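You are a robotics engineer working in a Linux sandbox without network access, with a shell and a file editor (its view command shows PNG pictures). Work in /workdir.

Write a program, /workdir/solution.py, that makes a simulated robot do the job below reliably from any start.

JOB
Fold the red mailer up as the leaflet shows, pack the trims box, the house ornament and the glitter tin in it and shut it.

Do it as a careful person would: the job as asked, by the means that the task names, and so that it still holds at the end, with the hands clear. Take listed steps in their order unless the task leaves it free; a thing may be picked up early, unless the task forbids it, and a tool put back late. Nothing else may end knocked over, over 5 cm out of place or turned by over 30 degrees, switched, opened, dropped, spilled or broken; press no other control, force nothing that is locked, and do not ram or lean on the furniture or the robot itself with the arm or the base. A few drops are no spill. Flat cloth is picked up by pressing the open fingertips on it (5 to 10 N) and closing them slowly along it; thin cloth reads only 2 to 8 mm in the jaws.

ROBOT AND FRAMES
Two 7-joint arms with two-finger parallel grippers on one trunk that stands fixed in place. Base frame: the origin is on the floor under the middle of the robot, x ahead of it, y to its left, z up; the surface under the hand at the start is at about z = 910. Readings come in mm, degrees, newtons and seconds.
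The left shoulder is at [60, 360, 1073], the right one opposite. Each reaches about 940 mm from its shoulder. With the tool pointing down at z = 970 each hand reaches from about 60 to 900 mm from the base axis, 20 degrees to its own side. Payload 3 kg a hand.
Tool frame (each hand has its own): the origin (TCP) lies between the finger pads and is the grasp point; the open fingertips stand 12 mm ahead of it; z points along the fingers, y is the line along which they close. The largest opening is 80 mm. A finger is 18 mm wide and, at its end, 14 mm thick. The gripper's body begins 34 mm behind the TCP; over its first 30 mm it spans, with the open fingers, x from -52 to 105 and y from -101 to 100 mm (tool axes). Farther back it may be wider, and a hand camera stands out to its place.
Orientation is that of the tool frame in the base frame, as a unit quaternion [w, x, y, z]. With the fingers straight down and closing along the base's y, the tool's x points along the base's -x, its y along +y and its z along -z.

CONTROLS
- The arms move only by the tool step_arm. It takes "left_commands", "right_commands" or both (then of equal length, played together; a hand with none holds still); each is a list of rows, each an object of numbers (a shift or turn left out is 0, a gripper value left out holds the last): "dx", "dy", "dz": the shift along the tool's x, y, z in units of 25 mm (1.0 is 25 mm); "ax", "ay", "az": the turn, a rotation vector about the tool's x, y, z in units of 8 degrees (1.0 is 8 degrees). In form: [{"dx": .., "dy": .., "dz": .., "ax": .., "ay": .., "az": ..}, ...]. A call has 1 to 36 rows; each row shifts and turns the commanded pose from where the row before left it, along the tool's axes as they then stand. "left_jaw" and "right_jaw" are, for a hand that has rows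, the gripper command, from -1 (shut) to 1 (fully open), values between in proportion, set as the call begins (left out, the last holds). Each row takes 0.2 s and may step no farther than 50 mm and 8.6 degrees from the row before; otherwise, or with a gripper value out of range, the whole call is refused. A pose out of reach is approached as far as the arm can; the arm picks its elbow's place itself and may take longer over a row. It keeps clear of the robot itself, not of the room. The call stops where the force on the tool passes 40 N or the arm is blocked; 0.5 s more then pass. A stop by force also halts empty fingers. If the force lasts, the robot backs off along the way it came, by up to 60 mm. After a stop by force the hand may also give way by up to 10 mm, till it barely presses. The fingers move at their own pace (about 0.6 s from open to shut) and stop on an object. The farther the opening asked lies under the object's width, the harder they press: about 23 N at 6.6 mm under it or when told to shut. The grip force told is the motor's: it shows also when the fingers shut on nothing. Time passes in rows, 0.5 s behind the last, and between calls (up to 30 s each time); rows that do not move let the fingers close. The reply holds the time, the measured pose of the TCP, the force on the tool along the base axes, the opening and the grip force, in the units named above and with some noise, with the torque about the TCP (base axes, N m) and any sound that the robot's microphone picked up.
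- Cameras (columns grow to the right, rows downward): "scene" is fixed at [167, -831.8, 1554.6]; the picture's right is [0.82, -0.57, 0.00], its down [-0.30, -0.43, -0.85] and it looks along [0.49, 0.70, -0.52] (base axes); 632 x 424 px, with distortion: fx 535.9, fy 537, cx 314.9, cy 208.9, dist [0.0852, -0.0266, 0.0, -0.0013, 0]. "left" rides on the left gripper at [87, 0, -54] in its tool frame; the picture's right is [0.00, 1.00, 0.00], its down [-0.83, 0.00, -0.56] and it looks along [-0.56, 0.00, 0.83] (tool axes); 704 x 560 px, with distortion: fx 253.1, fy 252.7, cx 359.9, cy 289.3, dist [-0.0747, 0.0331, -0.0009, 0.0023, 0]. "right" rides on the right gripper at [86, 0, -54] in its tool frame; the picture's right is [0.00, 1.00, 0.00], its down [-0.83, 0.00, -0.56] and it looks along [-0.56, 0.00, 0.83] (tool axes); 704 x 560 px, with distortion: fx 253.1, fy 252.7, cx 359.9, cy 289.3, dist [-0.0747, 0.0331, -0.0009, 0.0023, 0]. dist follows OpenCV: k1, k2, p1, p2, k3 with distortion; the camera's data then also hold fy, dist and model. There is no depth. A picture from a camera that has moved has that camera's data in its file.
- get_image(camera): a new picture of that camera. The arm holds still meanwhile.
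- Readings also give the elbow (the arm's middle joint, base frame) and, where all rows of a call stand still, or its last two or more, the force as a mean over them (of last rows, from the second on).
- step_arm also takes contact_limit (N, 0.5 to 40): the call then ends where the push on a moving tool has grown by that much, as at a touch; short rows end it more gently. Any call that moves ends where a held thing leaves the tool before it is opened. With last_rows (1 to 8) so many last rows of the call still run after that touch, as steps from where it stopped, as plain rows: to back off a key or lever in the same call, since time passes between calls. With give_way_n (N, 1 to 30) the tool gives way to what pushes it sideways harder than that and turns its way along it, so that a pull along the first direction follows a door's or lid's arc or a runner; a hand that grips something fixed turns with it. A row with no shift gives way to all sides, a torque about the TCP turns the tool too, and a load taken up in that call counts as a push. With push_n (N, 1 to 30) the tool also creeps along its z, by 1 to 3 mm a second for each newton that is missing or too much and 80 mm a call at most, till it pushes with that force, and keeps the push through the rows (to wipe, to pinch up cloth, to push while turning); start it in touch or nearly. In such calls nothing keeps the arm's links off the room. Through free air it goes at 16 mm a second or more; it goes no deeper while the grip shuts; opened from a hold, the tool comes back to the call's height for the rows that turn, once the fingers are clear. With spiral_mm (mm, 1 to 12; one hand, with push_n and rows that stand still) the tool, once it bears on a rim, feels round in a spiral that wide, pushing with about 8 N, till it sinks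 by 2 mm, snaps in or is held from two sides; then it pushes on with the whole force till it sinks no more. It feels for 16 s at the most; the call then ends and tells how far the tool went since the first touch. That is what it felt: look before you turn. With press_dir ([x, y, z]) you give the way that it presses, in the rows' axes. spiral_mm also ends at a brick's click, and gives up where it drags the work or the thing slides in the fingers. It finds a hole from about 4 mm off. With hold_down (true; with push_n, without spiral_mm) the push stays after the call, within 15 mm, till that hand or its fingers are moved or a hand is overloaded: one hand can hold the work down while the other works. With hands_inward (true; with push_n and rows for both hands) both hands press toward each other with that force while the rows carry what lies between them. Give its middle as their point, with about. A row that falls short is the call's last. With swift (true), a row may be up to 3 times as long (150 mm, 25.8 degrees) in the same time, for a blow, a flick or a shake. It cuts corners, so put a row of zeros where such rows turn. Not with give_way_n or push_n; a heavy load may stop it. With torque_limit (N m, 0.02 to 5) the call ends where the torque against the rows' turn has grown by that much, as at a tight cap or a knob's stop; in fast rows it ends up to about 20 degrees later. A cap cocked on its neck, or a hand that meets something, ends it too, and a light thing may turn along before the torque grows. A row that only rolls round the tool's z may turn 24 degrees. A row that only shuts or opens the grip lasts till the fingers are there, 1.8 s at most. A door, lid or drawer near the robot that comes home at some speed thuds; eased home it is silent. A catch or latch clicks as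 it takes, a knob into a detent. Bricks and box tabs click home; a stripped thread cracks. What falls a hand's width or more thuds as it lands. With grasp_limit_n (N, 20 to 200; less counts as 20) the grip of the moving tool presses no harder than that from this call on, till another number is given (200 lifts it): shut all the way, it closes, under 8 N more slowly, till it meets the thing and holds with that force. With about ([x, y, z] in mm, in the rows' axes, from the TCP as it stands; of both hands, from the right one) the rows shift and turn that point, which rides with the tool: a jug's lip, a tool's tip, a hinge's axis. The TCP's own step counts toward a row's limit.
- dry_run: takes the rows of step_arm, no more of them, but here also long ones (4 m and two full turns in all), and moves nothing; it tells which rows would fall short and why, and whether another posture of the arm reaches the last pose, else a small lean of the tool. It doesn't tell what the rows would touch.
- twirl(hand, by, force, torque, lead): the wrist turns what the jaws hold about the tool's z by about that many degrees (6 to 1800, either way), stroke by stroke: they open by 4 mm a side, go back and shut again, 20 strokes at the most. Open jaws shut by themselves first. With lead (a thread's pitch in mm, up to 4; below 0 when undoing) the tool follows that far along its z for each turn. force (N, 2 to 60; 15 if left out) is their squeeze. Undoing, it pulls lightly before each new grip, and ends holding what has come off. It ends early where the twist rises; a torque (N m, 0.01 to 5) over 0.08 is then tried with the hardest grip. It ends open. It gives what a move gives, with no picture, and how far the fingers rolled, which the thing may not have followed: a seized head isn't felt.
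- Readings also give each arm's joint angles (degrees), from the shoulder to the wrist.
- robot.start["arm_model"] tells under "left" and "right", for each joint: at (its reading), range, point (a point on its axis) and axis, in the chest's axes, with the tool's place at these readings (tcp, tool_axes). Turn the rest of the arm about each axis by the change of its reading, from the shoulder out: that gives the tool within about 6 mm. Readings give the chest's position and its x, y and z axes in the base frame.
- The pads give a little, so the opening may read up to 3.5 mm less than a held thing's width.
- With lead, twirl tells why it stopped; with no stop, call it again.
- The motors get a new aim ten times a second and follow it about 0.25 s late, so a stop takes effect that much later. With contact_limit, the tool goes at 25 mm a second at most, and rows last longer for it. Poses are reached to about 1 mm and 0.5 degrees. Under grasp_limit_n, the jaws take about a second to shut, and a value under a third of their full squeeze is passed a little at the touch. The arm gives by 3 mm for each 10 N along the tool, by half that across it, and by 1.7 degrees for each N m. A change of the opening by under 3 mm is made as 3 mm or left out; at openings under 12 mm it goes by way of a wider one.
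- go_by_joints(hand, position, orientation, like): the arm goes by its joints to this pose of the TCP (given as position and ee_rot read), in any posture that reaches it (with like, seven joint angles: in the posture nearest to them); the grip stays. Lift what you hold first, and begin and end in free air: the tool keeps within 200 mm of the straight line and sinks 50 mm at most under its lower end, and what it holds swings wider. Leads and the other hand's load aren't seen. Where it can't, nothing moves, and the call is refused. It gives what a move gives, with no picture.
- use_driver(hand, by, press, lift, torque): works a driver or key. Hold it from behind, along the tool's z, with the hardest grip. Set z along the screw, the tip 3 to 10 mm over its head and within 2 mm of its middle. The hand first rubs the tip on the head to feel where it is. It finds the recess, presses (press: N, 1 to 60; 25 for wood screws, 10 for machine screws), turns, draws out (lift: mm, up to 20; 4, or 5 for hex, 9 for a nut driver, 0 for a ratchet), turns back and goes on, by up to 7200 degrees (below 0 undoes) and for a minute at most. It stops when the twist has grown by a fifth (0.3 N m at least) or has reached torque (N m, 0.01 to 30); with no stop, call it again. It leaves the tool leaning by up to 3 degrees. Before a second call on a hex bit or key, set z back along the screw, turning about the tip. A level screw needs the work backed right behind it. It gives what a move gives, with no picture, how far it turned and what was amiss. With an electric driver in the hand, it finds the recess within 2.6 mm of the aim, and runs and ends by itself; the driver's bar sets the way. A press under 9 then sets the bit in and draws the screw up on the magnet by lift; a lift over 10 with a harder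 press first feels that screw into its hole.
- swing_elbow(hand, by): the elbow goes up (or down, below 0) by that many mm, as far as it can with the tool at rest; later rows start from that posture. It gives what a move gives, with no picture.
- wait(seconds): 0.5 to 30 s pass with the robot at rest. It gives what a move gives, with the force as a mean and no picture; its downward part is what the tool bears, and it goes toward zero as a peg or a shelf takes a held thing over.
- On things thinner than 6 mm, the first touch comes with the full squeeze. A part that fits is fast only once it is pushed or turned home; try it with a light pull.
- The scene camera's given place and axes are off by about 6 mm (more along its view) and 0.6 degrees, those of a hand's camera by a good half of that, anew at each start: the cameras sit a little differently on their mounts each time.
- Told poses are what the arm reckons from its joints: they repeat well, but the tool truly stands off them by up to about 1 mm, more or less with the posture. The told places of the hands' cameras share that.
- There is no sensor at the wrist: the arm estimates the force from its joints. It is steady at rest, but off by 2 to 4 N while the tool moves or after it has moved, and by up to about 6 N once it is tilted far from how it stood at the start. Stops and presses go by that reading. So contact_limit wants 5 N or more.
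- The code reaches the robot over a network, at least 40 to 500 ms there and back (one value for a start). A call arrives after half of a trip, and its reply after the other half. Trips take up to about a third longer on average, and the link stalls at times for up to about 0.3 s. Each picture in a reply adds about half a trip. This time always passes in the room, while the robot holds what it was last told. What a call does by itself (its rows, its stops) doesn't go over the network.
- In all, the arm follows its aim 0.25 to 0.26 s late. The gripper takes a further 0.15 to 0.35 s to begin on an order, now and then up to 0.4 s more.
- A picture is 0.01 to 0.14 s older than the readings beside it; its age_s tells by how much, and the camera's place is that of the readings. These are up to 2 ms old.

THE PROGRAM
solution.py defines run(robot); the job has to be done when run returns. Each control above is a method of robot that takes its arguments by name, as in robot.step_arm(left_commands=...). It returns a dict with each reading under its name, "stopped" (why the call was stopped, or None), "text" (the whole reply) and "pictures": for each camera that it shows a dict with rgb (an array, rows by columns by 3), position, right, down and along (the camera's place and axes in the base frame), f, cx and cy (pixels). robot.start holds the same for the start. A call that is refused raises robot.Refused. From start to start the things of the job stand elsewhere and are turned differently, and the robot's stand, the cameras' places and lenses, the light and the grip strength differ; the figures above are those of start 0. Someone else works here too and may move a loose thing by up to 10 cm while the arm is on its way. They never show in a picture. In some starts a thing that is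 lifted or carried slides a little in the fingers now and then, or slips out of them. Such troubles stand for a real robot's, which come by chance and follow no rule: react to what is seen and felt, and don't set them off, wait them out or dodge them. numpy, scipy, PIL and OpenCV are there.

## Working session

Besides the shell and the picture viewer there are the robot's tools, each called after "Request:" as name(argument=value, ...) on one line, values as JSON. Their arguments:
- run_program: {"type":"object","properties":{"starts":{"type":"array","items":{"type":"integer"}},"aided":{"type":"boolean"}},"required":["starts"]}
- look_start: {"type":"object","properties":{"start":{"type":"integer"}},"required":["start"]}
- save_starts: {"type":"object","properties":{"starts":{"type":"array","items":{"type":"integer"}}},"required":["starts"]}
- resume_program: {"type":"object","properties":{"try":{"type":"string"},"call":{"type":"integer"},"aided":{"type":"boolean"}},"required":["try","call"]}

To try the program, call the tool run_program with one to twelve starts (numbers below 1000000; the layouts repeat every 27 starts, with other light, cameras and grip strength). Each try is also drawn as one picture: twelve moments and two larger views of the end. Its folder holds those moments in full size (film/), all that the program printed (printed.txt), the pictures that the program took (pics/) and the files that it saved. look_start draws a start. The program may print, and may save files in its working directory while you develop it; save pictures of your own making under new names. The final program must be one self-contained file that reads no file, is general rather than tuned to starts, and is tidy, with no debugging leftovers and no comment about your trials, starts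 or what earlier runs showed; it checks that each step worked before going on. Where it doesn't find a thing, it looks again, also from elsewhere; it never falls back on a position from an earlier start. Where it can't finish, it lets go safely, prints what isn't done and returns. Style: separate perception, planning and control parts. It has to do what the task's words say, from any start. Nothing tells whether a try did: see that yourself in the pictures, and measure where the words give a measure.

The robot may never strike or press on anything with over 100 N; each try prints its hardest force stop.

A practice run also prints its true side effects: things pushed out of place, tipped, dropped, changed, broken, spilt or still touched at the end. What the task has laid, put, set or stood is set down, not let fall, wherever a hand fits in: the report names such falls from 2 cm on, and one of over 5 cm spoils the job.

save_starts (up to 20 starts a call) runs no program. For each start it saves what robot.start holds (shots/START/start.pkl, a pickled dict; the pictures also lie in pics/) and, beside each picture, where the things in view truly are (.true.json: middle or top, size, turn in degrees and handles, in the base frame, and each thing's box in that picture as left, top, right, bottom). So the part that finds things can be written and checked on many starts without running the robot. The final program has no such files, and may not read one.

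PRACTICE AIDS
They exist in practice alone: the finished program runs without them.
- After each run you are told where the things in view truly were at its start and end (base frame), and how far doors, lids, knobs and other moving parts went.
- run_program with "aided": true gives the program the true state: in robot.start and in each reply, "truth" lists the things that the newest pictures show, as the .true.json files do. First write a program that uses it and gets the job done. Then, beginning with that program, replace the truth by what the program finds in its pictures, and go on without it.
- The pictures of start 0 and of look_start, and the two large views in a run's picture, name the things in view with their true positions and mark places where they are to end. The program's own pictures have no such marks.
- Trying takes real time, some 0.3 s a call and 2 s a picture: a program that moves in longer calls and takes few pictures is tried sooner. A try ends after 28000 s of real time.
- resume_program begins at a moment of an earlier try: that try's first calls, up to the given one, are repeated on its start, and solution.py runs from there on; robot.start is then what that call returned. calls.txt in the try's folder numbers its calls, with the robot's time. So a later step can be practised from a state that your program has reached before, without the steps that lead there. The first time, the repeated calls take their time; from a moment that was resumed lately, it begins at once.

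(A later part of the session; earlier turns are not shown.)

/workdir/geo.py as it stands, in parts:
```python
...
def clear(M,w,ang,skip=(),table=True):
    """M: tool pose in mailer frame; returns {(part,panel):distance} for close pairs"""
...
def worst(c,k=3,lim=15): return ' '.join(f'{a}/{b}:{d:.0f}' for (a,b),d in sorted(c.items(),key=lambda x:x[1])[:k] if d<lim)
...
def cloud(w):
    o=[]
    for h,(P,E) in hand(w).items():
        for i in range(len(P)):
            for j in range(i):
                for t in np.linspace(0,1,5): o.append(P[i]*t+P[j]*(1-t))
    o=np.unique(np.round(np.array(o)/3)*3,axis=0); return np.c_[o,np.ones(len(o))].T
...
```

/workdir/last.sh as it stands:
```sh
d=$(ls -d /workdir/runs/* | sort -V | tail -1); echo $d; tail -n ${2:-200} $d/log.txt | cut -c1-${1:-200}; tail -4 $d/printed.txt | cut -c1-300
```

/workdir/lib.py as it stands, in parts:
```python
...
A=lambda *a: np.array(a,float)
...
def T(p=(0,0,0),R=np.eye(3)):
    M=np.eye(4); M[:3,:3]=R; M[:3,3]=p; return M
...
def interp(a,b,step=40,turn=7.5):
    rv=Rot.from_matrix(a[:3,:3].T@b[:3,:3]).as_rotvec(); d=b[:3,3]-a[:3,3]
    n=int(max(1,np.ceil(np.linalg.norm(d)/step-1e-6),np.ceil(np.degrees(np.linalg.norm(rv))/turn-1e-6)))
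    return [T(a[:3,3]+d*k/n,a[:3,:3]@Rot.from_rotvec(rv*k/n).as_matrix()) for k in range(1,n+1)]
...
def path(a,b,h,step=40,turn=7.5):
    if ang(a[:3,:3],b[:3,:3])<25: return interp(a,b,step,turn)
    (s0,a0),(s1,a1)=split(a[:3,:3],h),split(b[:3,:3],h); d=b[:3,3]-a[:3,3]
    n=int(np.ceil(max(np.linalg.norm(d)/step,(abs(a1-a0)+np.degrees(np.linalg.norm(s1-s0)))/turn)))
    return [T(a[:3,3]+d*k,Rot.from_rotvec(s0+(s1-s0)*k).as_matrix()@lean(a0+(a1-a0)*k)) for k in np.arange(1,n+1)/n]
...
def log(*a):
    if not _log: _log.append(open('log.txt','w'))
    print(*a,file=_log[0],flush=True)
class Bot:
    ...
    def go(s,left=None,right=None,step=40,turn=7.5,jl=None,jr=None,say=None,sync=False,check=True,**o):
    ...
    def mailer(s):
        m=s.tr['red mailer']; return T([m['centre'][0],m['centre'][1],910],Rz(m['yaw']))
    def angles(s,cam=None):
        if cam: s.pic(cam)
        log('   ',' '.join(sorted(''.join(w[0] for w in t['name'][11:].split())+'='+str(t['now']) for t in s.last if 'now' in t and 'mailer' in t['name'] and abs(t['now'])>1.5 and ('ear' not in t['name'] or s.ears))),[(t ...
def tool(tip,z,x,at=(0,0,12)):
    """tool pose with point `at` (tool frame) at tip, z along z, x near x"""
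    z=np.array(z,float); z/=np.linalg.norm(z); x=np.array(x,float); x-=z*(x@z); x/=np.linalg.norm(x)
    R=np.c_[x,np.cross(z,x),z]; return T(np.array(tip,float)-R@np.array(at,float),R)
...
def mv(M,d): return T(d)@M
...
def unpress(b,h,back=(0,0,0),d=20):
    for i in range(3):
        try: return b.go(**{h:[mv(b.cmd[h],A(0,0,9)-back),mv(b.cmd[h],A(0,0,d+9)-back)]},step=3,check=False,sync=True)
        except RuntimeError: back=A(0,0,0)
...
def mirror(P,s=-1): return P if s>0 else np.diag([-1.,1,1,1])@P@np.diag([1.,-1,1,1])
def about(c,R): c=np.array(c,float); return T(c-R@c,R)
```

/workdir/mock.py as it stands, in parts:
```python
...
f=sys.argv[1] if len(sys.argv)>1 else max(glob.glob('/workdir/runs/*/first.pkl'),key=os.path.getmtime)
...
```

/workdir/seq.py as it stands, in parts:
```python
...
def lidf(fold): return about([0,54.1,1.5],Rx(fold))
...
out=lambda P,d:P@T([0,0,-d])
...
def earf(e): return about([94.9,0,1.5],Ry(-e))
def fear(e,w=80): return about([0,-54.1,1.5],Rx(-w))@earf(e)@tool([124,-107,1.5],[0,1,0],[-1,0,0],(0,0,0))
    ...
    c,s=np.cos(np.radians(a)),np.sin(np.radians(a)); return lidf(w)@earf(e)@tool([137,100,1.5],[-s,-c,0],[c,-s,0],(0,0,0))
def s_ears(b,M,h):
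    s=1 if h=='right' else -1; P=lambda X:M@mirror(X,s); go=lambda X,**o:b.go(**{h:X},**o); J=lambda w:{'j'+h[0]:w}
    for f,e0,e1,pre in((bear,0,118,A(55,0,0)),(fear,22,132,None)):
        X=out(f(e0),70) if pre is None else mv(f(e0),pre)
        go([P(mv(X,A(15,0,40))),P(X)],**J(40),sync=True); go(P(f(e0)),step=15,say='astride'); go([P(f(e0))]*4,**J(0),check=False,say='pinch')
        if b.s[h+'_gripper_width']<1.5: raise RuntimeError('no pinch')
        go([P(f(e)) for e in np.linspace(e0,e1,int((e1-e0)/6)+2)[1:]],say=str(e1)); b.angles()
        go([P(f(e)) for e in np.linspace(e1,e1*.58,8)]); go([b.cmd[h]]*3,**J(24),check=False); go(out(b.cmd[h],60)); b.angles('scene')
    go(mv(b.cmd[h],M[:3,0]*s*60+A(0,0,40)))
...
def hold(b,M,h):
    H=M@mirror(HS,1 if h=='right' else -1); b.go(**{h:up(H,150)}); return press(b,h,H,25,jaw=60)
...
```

```bash
cd /workdir; bash last.sh 200
```

```text
/workdir/runs/060_start2
#5 t=6.7 down l p[564.7 292.9 922.6] e[ 0.2 -0.5  0.4] 0.2 F[-0.8  0.2  0.8] w0.0 r p[695.5 -41.  922.7] e[0.  0.4 0.5] 0.4 F[1.8 0.5 0.5] w0.0 
#7 t=8.9 in l p[571.3 286.5 922.6] e[0.2 0.1 0.4] 0.1 F[-6.1  4.9  2.6] w0.0 r p[689.3 -34.7 922.4] e[ 0.4 -0.3  0.2] 0.4 F[ 3.5 -0.7  0.9] w0.0 
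     [([630.0, 126.0, 912.0], -92.0, 0)]
#9 t=11.7 slid l p[484.9 287.9 922.7] e[-0.6 -0.3  0.5] 0.3 F[-2.9  3.4  4.4] w0.0 r p[614.6 -28.6 922.8] e[ 0.1 -0.4  0.6] 0.4 F[-0.1 -0.6  1.1] w0.0 
     [([550.0, 130.0, 912.0], -90.0, 0)]
     [([550.0, 130.0, 912.0], -90.0, 0)]
== front 12
#14 t=20.5 above l p[ 568.9  188.4 1047.4] e[-0.5  0.4  0.5] 0.5 F[0.3 0.6 0.9] w80.0 r p[430.1  53.4 930.9] e[-0.1  0.3  0.4] 0.5 F[-0.3  2.5  1.5] w80.0 
#18 t=26.2 press l p[569.2 187.1 927.1] e[ 3.  -1.7 -2.8] 0.8 F[-1.1  0.8 22.4] w80.0 
#21 t=29.1 under r p[460.3  52.9 931.1] e[ 0.1 -0.2  0.6] 0.3 F[0.2 2.8 0.6] w80.0 
     [([550.0, 130.0, 911.0], -90.0, 0)]
#23 t=32.6 27 r p[468.6  52.8 960.3] e[-1.6 -0.3 -0.7] 0.5 F[-3.6  0.2 -3.3] w80.0 
    fw=24.4 [([550.0, 130.0, 912.0], -89.0, 0)]
#25 t=38.8 140 r p[574.7  52.6 967.7] e[-1.2 -0.5  3.3] 0.5 F[-2.5  2.8  5.2] w80.0 
    fw=134.6 [([551.0, 129.0, 911.0], -89.0, 0)]
#26 t=40.1 146 r p[577.9  52.7 964.2] e[-1.5 -0.4  4.2] 0.7 F[-3.7  2.   8.3] w80.0 
    fw=139.0 [([551.0, 129.0, 911.0], -89.0, 0)]
est 141.1157923718916
#27 t=41.5 149 r p[579.6  52.7 962.3] e[-1.4 -0.4  4.7] 0.7 F[-4.5  0.6  9.2] w80.0 
    fw=141.5 [([551.0, 129.0, 911.0], -89.0, 0)]
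est 143.65704042098236
#28 t=42.8 152 r p[580.9  53.  960.9] e[-1.6 -0.1  5.7] 0.8 F[-4.9  1.1 11.3] w80.0 
    fw=143.5 [([551.0, 129.0, 911.0], -89.0, 0)]
est 145.52004894411928
#29 t=44.1 155 r p[582.3  52.9 958.7] e[-1.5 -0.2  6.1] 1.0 F[-5.6  0.6 11.8] w80.0 
    fw=145.9 [([551.0, 129.0, 911.0], -89.0, 0)]
est 148.05442701880696
#31 t=48.8 back r p[513.7  52.5 979.9] e[-0.4 -0.6  0.6] 0.3 F[ 1.   0.7 -0.3] w80.0 
    fw=83.8 [([551.0, 129.0, 911.0], -89.0, 0)]
    fw=83.8 [([551.0, 129.0, 912.0], -89.0, 0)]
== back 37
#39 t=68.6 at wall l p[ 699.1  291.9 1051.2] e[-0.5  0.1 -0.7] 0.3 F[-1.4 -1.  -1.3] w80.0 r p[491.  98. 946.] e[-1.1  0.   0.9] 0.1 F[0.3 1.5 0.6] w36.8 
#40 t=70.4 grip r p[492.3  97.4 944.8] e[ 0.2 -0.6 -0.3] 0.3 F[0.  1.  0.9] w2.8 
#42 t=74.0 roll r p[ 489.9   61.  1032.2] e[ 0.2 -0.7 -0.4] 0.3 F[0.8 1.8 1.6] w2.8 
    fw=65.5 row=4.9 rwt=2.2 [([550.0, 108.0, 1007.0], -89.0, 28)]
#45 t=77.6 astride l p[ 711.1  227.2 1028.1] e[0.5 0.3 0. ] 0.3 F[-1.7 -0.2  0.6] w80.0 
    fw=65.3 row=4.8 rwt=2.3 [([550.0, 108.0, 1007.0], -89.0, 28)]
#47 t=82.0 unroll l p[ 679.3  244.2 1058.5] e[0.7 0.4 0.2] 0.4 F[-0.7 -1.7 -2.1] w80.0 r p[486.7  97.4 943.7] e[ 0.6 -0.5  0.1] 0.3 F[-0.6  0.   3. ] w2.8 
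    fw=99.7 llw=2.3 [([544.0, 129.0, 938.0], -89.0, 29)]
#48 t=84.6 pinch l p[ 679.2  243.5 1058.5] e[ 0.6 -0.3  0.2] 0.5 F[ 0.   0.4 -1.9] w2.8 
    bw=2.7 fw=106.1 l=3.5 llw=9.7 [([541.0, 129.0, 943.0], -89.0, 35)]
    bw=3.1 fw=83.7 l=4.0 llw=9.4 [([540.0, 129.0, 943.0], -89.0, 34)]
#53 t=93.9 at base r p[539.2  98.6 957.3] e[ 0.5 -0.2  3.4] 0.6 F[0.4 0.  9.8] w59.8 
#55 t=98.5 down l p[ 672.8  244.9 1021.7] e[1.4 1.2 0.8] 0.5 F[2.1 0.8 1.2] w2.8 r p[548.2  98.6 927.7] e[ 0.1 -0.3  1.4] 0.4 F[-3.3 -0.3  6.3] w59.6 
    bw=48.8 fw=82.9 l=5.1 llw=9.6 [([549.0, 130.0, 914.0], -89.0, 2)]
#59 t=103.9 press r p[549.7  98.6 925.9] e[ 2.3  0.8 -2.4] 0.7 F[-0.6 -1.4 23.8] w59.3 
    bw=53.4 fw=82.8 l=2.8 llw=9.9 [([549.0, 129.0, 912.0], -89.0, 0)]
#61 t=107.5 76 l p[ 630.1  243.1 1037.7] e[0.2 0.1 0. ] 0.3 F[ 1.  -1.5 -2.8] w2.8 
    bw=72.4 fw=82.8 l=3.6 llw=9.6 [([548.0, 129.0, 913.0], -89.0, 1)]
#63 t=110.3 ease l p[ 672.7  242.3 1019.5] e[-0.6 -1.5 -0.2] 0.4 F[-5.9 -1.9 -3.2] w2.8 
#70 t=127.8 press r p[554.7 -69.7 926.6] e[ 1.3  0.8 -3.3] 0.2 F[-3.1  0.1 24.3] w59.8 
#72 t=130.6 open l p[ 647.1  241.2 1040.3] e[0.9 0.  0.8] 0.2 F[ 2.7  1.  -1.4] w80.0 
    bw=49.4 l=2.8 llw=3.2 row=1.7 [([547.0, 129.0, 915.0], -89.0, 2)]
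#74 t=136.6 143 l p[467.9 240.6 994.3] e[ 0.5 -0.8  0. ] 0.3 F[ 1.3 -2.7  3.6] w80.0 
    l=9.7 llw=7.5 [([547.0, 129.0, 912.0], -89.0, 0)]
#78 t=152.1 over r p[584.8  99.5 973. ] e[-1.4 -0.1  0. ] 0.3 F[1.3 0.  2.1] w0.0 
    bw=137.7 fw=82.7 l=7.0 llw=5.9 [([550.0, 132.0, 912.0], -85.0, 0)]
#81 t=156.1 150 r p[568.1  99.2 959.7] e[ 2.2 -0.1  6.8] 0.4 F[ 3.2 -0.3 13.3] w0.0 
    bw=141.8 fw=82.4 [([546.0, 132.0, 911.0], -86.0, 0)]
#82 t=157.5 153.0 r p[566.6  98.9 957.6] e[ 2.3 -0.3  7.3] 0.3 F[ 1.3 -2.1 16.1] w0.0 
    bw=144.4 fw=82.4 [([546.0, 132.0, 911.0], -86.0, 0)]
est 145.9447839480521
#83 t=158.9 155.5 r p[565.4  98.8 955.9] e[ 2.3 -0.4  7.9] 0.4 F[ 1.5 -2.4 16.6] w0.0 
    bw=146.4 fw=82.4 [([546.0, 132.0, 911.0], -86.0, 0)]
est 147.90184466295906
#84 t=160.3 158.0 r p[564.5  98.9 954.4] e[ 2.4 -0.3  8.8] 0.4 F[ 1.3 -2.5 18.7] w0.0 
    bw=148.1 fw=82.4 [([546.0, 132.0, 911.0], -86.0, 0)]
est 149.5451119547809
    bw=138.1 fw=81.7 l=2.1 llw=1.9 [([546.0, 133.0, 911.0], -83.0, 0)]
#88 t=168.8 back l p[ 603.   241.2 1046.3] e[ 1.1 -0.9 -0.4] 0.2 F[-0.7  0.1 -2.7] w79.8 
    bw=83.3 [([544.0, 119.0, 911.0], -82.0, 0)]
     [([544.0, 119.0, 911.0], -82.0, 0)]
== ears 91
#97 t=181.5 press r p[572.9 -78.2 926.5] e[ 2.6  1.  -3.4] 0.5 F[-0.4 -0.6 22.6] w60.0 
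#101 t=192.3 astride l p[586.2 263.7 956.5] e[-0.7  0.5 -0.3] 0.2 F[-3.3  2.2 -1.2] w39.8 
#102 t=194.5 pinch l p[586.1 263.4 956.7] e[-0.8  0.2 -0.1] 0.3 F[-4.3  1.2 -1.2] w2.8 
    lbe=-6.7 lfe=-8.4 rbe=-11.1 rfe=-6.5 row=4.2 [([544.0, 118.0, 920.0], -82.0, 4)]
#104 t=199.3 90 l p[546.3 215.1 961.9] e[-1.4 -0.2  0.4] 0.7 F[-3.4 -2.2 -2.7] w2.8 
    bw=78.7 lbe=88.4 lfe=-8.4 llw=11.4 rbe=-11.1 rfe=-6.5 riw=4.8 row=-6.7 rwt=3.5 [([545.0, 118.0, 924.0], -82.0, 2)]
    bw=78.2 lbe=82.2 lfe=-8.4 llw=11.4 rbe=-11.1 rfe=-6.5 row=3.0 [([545.0, 119.0, 919.0], -82.0, 4)]
#107 t=204.3 push l p[550.2 185.3 962.4] e[-1.6 -0.3  0.9] 0.3 F[-1.   2.8 -0.7] w20.0 
    bw=76.2 fw=79.6 lbe=120.8 lfe=-8.4 llw=11.4 rbe=-11.1 rfe=-6.5 row=3.3 [([545.0, 119.0, 918.0], -82.0, 3)]
#109 t=206.1 push l p[551.8 175.7 961.6] e[-1.4 -0.   0.1] 0.3 F[-1.   3.6 -1. ] w20.0 
    bw=75.4 fw=79.6 lbe=131.7 lfe=-8.4 llw=11.4 rbe=-11.1 rfe=-6.5 row=2.1 [([545.0, 119.0, 915.0], -82.0, 2)]
    fw=79.6 lbe=69.9 lfe=-8.4 llw=11.4 rbe=-11.1 rfe=-6.5 [([545.0, 119.0, 912.0], -82.0, 0)]
#118 t=218.0 astride l p[478.8 233.  964.8] e[ 0.1  0.1 -0.4] 0.3 F[-2.1 -1.5  2.7] w49.9 
#119 t=220.8 pinch l p[479.  232.2 964.7] e[ 0.3 -0.7 -0.5] 0.2 F[-0.9 -1.4  0.9] w2.8 
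    fw=83.7 lbe=69.9 lfe=21.8 rbe=-11.1 rfe=-6.5 row=-2.2 [([545.0, 119.0, 912.0], -82.0, 1)]
#121 t=224.6 90 l p[500.4 209.1 966.7] e[-0.   0.4 -0.5] 0.2 F[-2.2  1.5  0.2] w2.8 
    fw=84.5 lbe=69.9 lfe=89.8 rbe=-11.1 rfe=-6.5 [([545.0, 119.0, 912.0], -82.0, 0)]
    fw=84.6 lbe=69.9 lfe=82.2 rbe=-11.1 rfe=-6.5 [([545.0, 119.0, 912.0], -82.0, 0)]
#124 t=228.7 push l p[504.6 179.7 967. ] e[ 0.   0.7 -0.2] 0.3 F[-1.4  2.3  1.1] w20.0 
    bw=68.7 fw=80.4 lbe=69.9 lfe=135.0 rbe=-11.1 rfe=-6.5 [([545.0, 119.0, 912.0], -82.0, 0)]
#126 t=230.6 push l p[506.2 169.9 967.2] e[0.2 0.8 0. ] 0.3 F[-1.2  3.3  2. ] w20.0 
    bw=68.7 fw=77.6 lbe=69.9 lfe=143.2 rbe=-11.1 rfe=-6.5 [([545.0, 119.0, 912.0], -82.0, 0)]
    fw=71.2 lbe=69.9 lfe=77.8 llw=11.4 rbe=-11.1 rfe=-6.5 [([545.0, 119.0, 912.0], -82.0, 0)]
== ears2 135
#141 t=257.5 press l p[517.9 317.1 926.9] e[ 3.7  0.9 -3. ] 0.3 F[ 1.7 -1.2 22.2] w59.6 
#145 t=262.3 astride r p[626.2  -7.8 957.2] e[0.2 0.  0.4] 0.1 F[2.  1.1 1. ] w40.0 
#146 t=264.5 pinch r p[626.3  -8.  956.9] e[ 0.3 -0.2  0.1] 0.6 F[ 1.7 -0.8  0.6] w2.8 
    lbe=69.8 lfe=77.7 rbe=-4.1 rfe=-6.5 rlw=-20.8 [([545.0, 119.0, 912.0], -82.0, 0)]
#148 t=269.2 90 r p[575.4  27.3 962.4] e[ 0.3 -0.1  0.9] 0.5 F[0.  2.1 1.2] w2.8 
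    bw=84.0 lbe=69.8 lfe=77.7 rbe=90.1 rfe=-6.5 rlw=-7.8 [([545.0, 119.0, 912.0], -82.0, 0)]
    bw=83.9 lbe=69.8 lfe=77.7 rbe=85.1 rfe=-6.5 rlw=-7.8 [([545.0, 119.0, 912.0], -82.0, 0)]
#151 t=273.8 push r p[570.8  57.5 962.2] e[-0.1  0.4  0.7] 0.5 F[0.1 0.7 0.4] w20.0 
    bw=82.8 fw=71.2 lbe=69.8 rbe=127.2 rfe=-6.5 rlw=-7.8 [([545.0, 119.0, 912.0], -82.0, 0)]
#153 t=275.6 push r p[569.1  67.3 961.8] e[-0.4  0.3  0.3] 0.5 F[0.3 1.2 1. ] w19.8 
    bw=80.6 fw=71.2 lbe=69.8 rbe=136.5 rfe=-6.5 rlw=-7.8 [([545.0, 119.0, 912.0], -82.0, 0)]
    fw=71.2 lbe=69.8 lfe=77.7 rbe=73.3 rfe=-6.6 rlw=-7.7 [([545.0, 119.0, 912.0], -82.0, 0)]
#162 t=287.7 astride r p[513.1  -8.5 982.8] e[-0.5 -0.  17.6] 1.3 F[-2.  -1.5  6. ] w50.1 STOP stopped in row 5 (right hand): the force on the tool passed its limit at 42 N (the readings are from afte
  File "/workdir/lib.py", line 69, in go
    if s.s['stopped'] and 'contact_limit' not in o and 'held thing' not in s.s['stopped']: raise RuntimeError(s.s['stopped'])
                                                                                           ^^^^^^^^^^^^^^^^^^^^^^^^^^^^^^^^^^
RuntimeError: stopped in row 5 (right hand): the force on the tool passed its limit at 42 N (the readings are from after the stop); the commanded pose is now the measured one
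```

```bash
cd /workdir
python3 - <<'E'
s=open('seq.py').read()
i=s.rindex("def s_ears(")
s=s[:i]+'''def bear2(e,w=83,lead=0):
    a=np.radians(np.interp(e,[0,45],[46,30])); c,s=np.cos(a),np.sin(a)
    return lidf(w)@earf(e)@about([133,0,1.5],Ry(-lead))@tool([135,98,1.5],[-s,-c,0],[c,-s,0],(0,0,0))
def s_ears(b,M,h,w=83):
    s=1 if h=='right' else -1; P=lambda X:M@mirror(X,s); go=lambda X,**o:b.go(**{h:X},**o); J=lambda w:{'j'+h[0]:w}
    X=mv(bear2(-6),A(55,0,0))
    go([P(mv(X,A(15,0,40))),P(X)],**J(40),sync=True); go(P(bear2(-6)),step=15,say='astride'); go([P(bear2(-6))]*4,**J(6.5),check=False,say='fork'); b.angles()
    for e0,e1 in((-6,30),(30,60),(60,88)):
        go([P(bear2(e,lead=np.interp(e,[-6,10],[0,8]))) for e in np.linspace(e0,e1,7)[1:]],say=str(e1)); b.angles()
    X=bear2(88,lead=4); go([P(mv(X,A(-4,0,0)))]*3,**J(20),check=False); b.angles()
    go(P(mv(X,A(-38,0,0))),step=5,say='push'); b.angles()
    go([P(out(mv(X,A(-48,-4,0)),14)),P(out(mv(X,A(-50,-4,0)),60))],step=8); b.angles(h)
    e0=22 if s<0 else -5; f=lambda e:fear(e,w); X=out(f(e0),70)
    go([P(mv(X,A(15,0,40))),P(X)],**J(60),sync=True); go(P(f(e0)),step=15,say='astride'); go([P(f(e0))]*4,**J(0),check=False,say='pinch'); b.angles()
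    if b.s[h+'_gripper_width']<1.5: raise RuntimeError('no pinch')
    go([P(f(e)) for e in np.linspace(e0,130,22)[1:]],say='130'); b.angles()
    go([P(f(e)) for e in np.linspace(130,74,9)]); go([b.cmd[h]]*3,**J(24),check=False); go(out(b.cmd[h],60)); b.angles(h)
    go(mv(b.cmd[h],M[:3,0]*s*60+A(0,0,40)))
'''
open('seq.py','w').write(s)
E
cat > t4.py <<'E'
from seq import *
from geo import *
import seq
for e in(-8,0,10,20,30,45,60,75,88):
    X=seq.bear2(e,lead=np.interp(e,[-6,10],[0,8])); ang=dict(fw=84,bw=83,rbe=e,rfe=-7)
    print('  ',e,worst(clear(X,7,ang,skip=[('f','rbe')]),5,20),'zmin %.0f'%(X@cloud(7))[2].min())
X=seq.bear2(88,lead=4)
for Y in(mv(X,A(-38,0,0)),out(mv(X,A(-48,-4,0)),14)): print(worst(clear(Y,20,dict(fw=84,bw=83,rbe=130),skip=[('f','rbe')]),5,20))
for e in(-5,22,60,90,110,130): print(e,worst(clear(seq.fear(e,83),3,dict(fw=83,bw=83,rbe=70,rfe=e),skip=[('f','rfe')]),5,25))
print(worst(clear(seq.fear(22,83),60,dict(fw=83,bw=83,rbe=70,rfe=-7)),5,25))
E
python3 t4.py
cat > solution.py <<'E'
import sys; sys.path.insert(0,'/workdir')
from seq import *
def run(robot):
    b=Bot(robot); b.ears=True; M=T([544.5,119,910],Rz(-82))
    log('== ears',b.n); k=hold(b,M,'right'); s_ears(b,M,'left'); unpress(b,'right',k,100)
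    log('== ears2',b.n); M=b.mailer(); k=hold(b,M,'left'); s_ears(b,M,'right'); unpress(b,'left',k,100); b.angles('right'); b.angles('left')
E
python3 mock.py /workdir/runs/060_start2/st090.pkl
```

```text
   -8 cam/table:2 cam/riw:5 body/rlw:8 f+/bw:17 f-/bw:17 zmin 3
   0 cam/riw:5 cam/table:6 body/rlw:8 f+/bw:16 f-/bw:16 zmin 6
   10 body/rlw:6 cam/riw:10 body/rfe:12 cam/table:16 f+/bw:17 zmin 16
   20 body/rlw:5 body/rfe:6 body/fw:15 f+/bw:17 f-/bw:17 zmin 25
   30 body/fw:6 body/rlw:6 body/rfe:6 f+/bw:17 f-/bw:17 zmin 31
   45 body/rlw:8 body/fw:8 body/rfe:16 pilot/tf:16 f+/bw:17 zmin 33
   60 cam/rfe:7 body/fw:12 pilot/tf:15 body/rlw:17 f+/bw:17 zmin 34
   75 cam/rfe:5 cam/fw:7 pilot/tf:12 f+/bw:17 f-/bw:17 zmin 35
   88 cam/fw:4 cam/rfe:8 pilot/tf:9 pilot/l:16 f+/bw:16 zmin 35
cam/fw:6 pilot/tf:11 cam/rfe:16 pilot/l:17 f+/bw:18
pilot/tf:19
-5 f+b/fw:18 f-b/fw:18 f+/fw:19 f-/fw:19 body/fw:19
22 body/rlw:12 f+b/fw:18 f-b/fw:18 f+/fw:19 f-/fw:19
60 f+b/fw:18 f-b/fw:18 f+/fw:19 f-/fw:19 body/fw:19
90 f+b/fw:18 f-b/fw:18 f+/fw:19 f-/fw:19 body/fw:19
110 f+b/fw:8 f+/fw:9 f-b/fw:14 f-/fw:14 pilot/rlw:19
130 f+b/fw:2 f+/fw:3 f-b/fw:10 f-/fw:10 body/rlw:14
f-/rfe:5 f-b/rfe:7 body/rlw:12 f+/rbe:14 body/fw:19
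call 37 right BAD rows [13, 14, 15, 16] [ 35.   0.   5. 126.  -5.  48. 119.] [ 490.3  -13.6 1033.2]
call 38 right BAD rows [0, 1, 2, 3] [ 64.   8. -25. 128.  -0.  39. 119.] [498.8 -12.5 963.7]
call 39 right BAD rows [0, 1, 2] [ 93.  13. -55. 128.  11.  39. 119.] [498.8 -12.5 963.7]
ok 46 calls
```

```bash
cd /workdir; sed -i 's/np.interp(e,\[0,45\],\[46,30\])/np.interp(e,[0,20,45],[42,39,30])/; s/e0=22 if s<0 else -5;/e0=22;/' seq.py; python3 mock.py /workdir/runs/060_start2/st090.pkl
```

```text
ok 46 calls
```

Request:
resume_program(try="060_start2", call=91, aided=true)

```text
start 2: the program crashed; ended at 197 s after 13 calls; force stops 1, the hardest at 40 N; side effects: mailer left dust is still touched; mailer left back ear is still touched; mailer right inner is still touched; mailer left inner is still touched; picture: runs/061_start2/film.png
truly, at the start (base frame, mm): red mailer middle [630.0, 126.0, 911.0], turned -92.0 degrees; trims box middle [798.0, -95.0, 919.0], turned 25.0 degrees; red mailer inside top [634.0, 126.0, 913.0], turned -92.0 degrees; house ornament middle [500.0, -160.0, 919.0], turned -166.0 degrees; glitter tin middle [640.0, -185.0, 919.0], turned -36.0 degrees; red door gable middle [502.0, -350.0, 975.0], turned -135.0 degrees; window wall middle [442.0, -290.0, 949.0], turned -135.0 degrees; window wall middle [472.0, -320.0, 949.0], turned -135.0 degrees; snowy tree middle [565.0, -257.0, 957.0], turned -90.0 degrees; blue window gable middle [531.0, -380.0, 975.0], turned -135.0 degrees; red mailer left front ear middle [546.0, 248.0, 911.0], turned to -0.0 degrees (shut 90.0, open 0.0); red mailer front wall middle [542.0, 129.0, 911.0], turned to 0.0 degrees (shut 90.0, open 0.0); snowy tree middle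 [618.0, -310.0, 957.0], turned -90.0 degrees; red mailer left outer wall middle [633.0, 259.0, 911.0], turned to -0.0 degrees (shut 90.0, open 0.0); wall holder middle [487.0, -335.0, 919.0], turned -135.0 degrees; red mailer left wall top middle [634.0, 296.0, 911.0], turned to 0.0 degrees (shut 90.0, open 0.0)
truly, at the end (base frame, mm): red mailer middle [549.0, 113.0, 918.0], turned -75.0 degrees; trims box middle [798.0, -95.0, 919.0], turned 25.0 degrees; red mailer inside top [553.0, 114.0, 919.0], turned -75.0 degrees; house ornament middle [500.0, -160.0, 919.0], turned -167.0 degrees; glitter tin middle [640.0, -185.0, 919.0], turned -36.0 degrees; red mailer left back ear middle [582.0, 242.0, 956.0], turned to -3.1 degrees (shut 90.0, open 0.0); red mailer right inner wall middle [602.0, -87.0, 911.0], turned to -0.0 degrees (shut 90.0, open 0.0); red mailer right wall top middle [593.0, -51.0, 911.0], turned to 0.0 degrees (shut 90.0, open 0.0); red mailer right outer wall middle [583.0, -15.0, 911.0], turned to 3.6 degrees (shut 90.0, open 0.0); red mailer left outer wall middle [515.0, 240.0, 926.0], turned to -0.1 degrees (shut 90.0, open 0.0); red mailer left wall top middle [506.0, 276.0, 928.0], turned to 1.1 degrees (shut 90.0, open 0.0); red mailer right front ear middle [521.0, -20.0, 942.0], turned to -6.5 degrees (shut 90.0, open 0.0); red mailer left lid wing middle [610.0, 237.0, 1039.0], turned to -2.6 degrees (shut 90.0, open 0.0); red mailer left inner wall middle [496.0, 312.0, 932.0], turned to 1.1 degrees (shut 90.0, open 0.0); red mailer right back ear middle [644.0, 13.0, 940.0], turned to -7.2 degrees (shut 90.0, open 0.0); red mailer left front ear middle [459.0, 209.0, 957.0], turned to -8.4 degrees (shut 90.0, open 0.0)
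truly, parts that move: red mailer left front ear turns from 90 (shut) to 0 (open) degrees: -0 at the start, -26.1 to 0.4 on the way, -8.4 at the end; red mailer front wall turns from 90 (shut) to 0 (open) degrees: 0 at the start, -0.1 to 146.3 on the way, 81.6 at the end; red mailer left outer wall turns from 90 (shut) to 0 (open) degrees: -0 at the start, -0.3 to 0.3 on the way, -0.1 at the end; red mailer left wall top turns from 90 (shut) to 0 (open) degrees: 0 at the start, 0 to 1.1 on the way, 1.1 at the end; red mailer right back ear turns from 90 (shut) to 0 (open) degrees: 0 at the start, -27.8 to 0.2 on the way, -7.2 at the end; red mailer right wall top turns from 90 (shut) to 0 (open) degrees: 0 at the start, -0.5 to 2.3 on the way, 0 at the end; red mailer right outer wall turns from 90 (shut) to 0 (open) degrees: -0 at the start, -0.8 to 4.9 on the way, 3.6 at the end; red mailer right inner wall turns from 90 (shut) to 0 (open) degrees: 0 at the start, 0 to 1.2 on the way, -0 at the end
Traceback (most recent call last):
  File "solution.py", line 5, in run
    log('== ears',b.n); k=hold(b,M,'right'); s_ears(b,M,'left'); unpress(b,'right',k,100)
                                             ~~~~~~^^^^^^^^^^^^
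  File "/workdir/seq.py", line 180, in s_ears
    go([P(bear2(e,lead=np.interp(e,[-6,10],[0,8]))) for e in np.linspace(e0,e1,7)[1:]],say=str(e1)); b.angles()
    ~~^^^^^^^^^^^^^^^^^^^^^^^^^^^^^^^^^^^^^^^^^^^^^^^^^^^^^^^^^^^^^^^^^^^^^^^^^^^^^^^^^^^^^^^^^^^^^
  File "/workdir/seq.py", line 176, in <lambda>
    s=1 if h=='right' else -1; P=lambda X:M@mirror(X,s); go=lambda X,**o:b.go(**{h:X},**o); J=lambda w:{'j'+h[0]:w}
                                                                         ~~~~^^^^^^^^^^^^^
  File "/workdir/lib.py", line 69, in go
    if s.s['stopped'] and 'contact_limit' not in o and 'held thing' not in s.s['stopped']: raise RuntimeError(s.s['stopped'])
                                                                                           ^^^^^^^^^^^^^^^^^^^^^^^^^^^^^^^^^^
RuntimeError: stopped in row 7 (right hand): the force on the tool passed its limit at 40 N (the readings are from after the stop); the commanded pose is now the measured one
```

```bash
cd /workdir; bash last.sh 200
```

```text
/workdir/runs/061_start2
== ears 0
#6 t=181.5 press r p[572.3 -77.8 926.6] e[ 0.6  1.  -3.3] 0.1 F[-1.9 -0.9 24.7] w59.3 
#10 t=191.5 astride l p[589.  261.9 954.8] e[0.3 0.6 0.2] 0.1 F[0.8 1.8 0.5] w39.8 
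#11 t=193.6 fork l p[588.6 261.9 953.9] e[-0.1  0.6 -0.7] 0.2 F[-0.3  2.3  0.1] w5.8 
    lbe=-11.1 lfe=-8.4 rbe=-11.1 rfe=-6.5 row=3.2 [([544.0, 119.0, 917.0], -82.0, 3)]
#13 t=196.3 30 l p[575.2 262.2 956.9] e[ 9.8  9.5 -0.6] 25.2 F[-0.8  2.3  0. ] w6.9 STOP stopped in row 7 (right hand): the force on the tool passed its limit at 40 N (the readings are from after the 
  File "/workdir/lib.py", line 69, in go
    if s.s['stopped'] and 'contact_limit' not in o and 'held thing' not in s.s['stopped']: raise RuntimeError(s.s['stopped'])
                                                                                           ^^^^^^^^^^^^^^^^^^^^^^^^^^^^^^^^^^
RuntimeError: stopped in row 7 (right hand): the force on the tool passed its limit at 40 N (the readings are from after the stop); the commanded pose is now the measured one
```

```bash
cd /workdir; ls; wc -l *.py
```

```text
__pycache__
dv.py
geo.py
last.sh
lay.py
lib.py
mock.py
mont.py
pics
runs
s2.pkl
seq.py
shots
solution.py
start0
t1.py
t2.py
t3.py
t4.py
view
   23 dv.py
  130 geo.py
   26 lay.py
  118 lib.py
   26 mock.py
   12 mont.py
  189 seq.py
    6 solution.py
   11 t1.py
    4 t2.py
   21 t3.py
   10 t4.py
  576 total
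```

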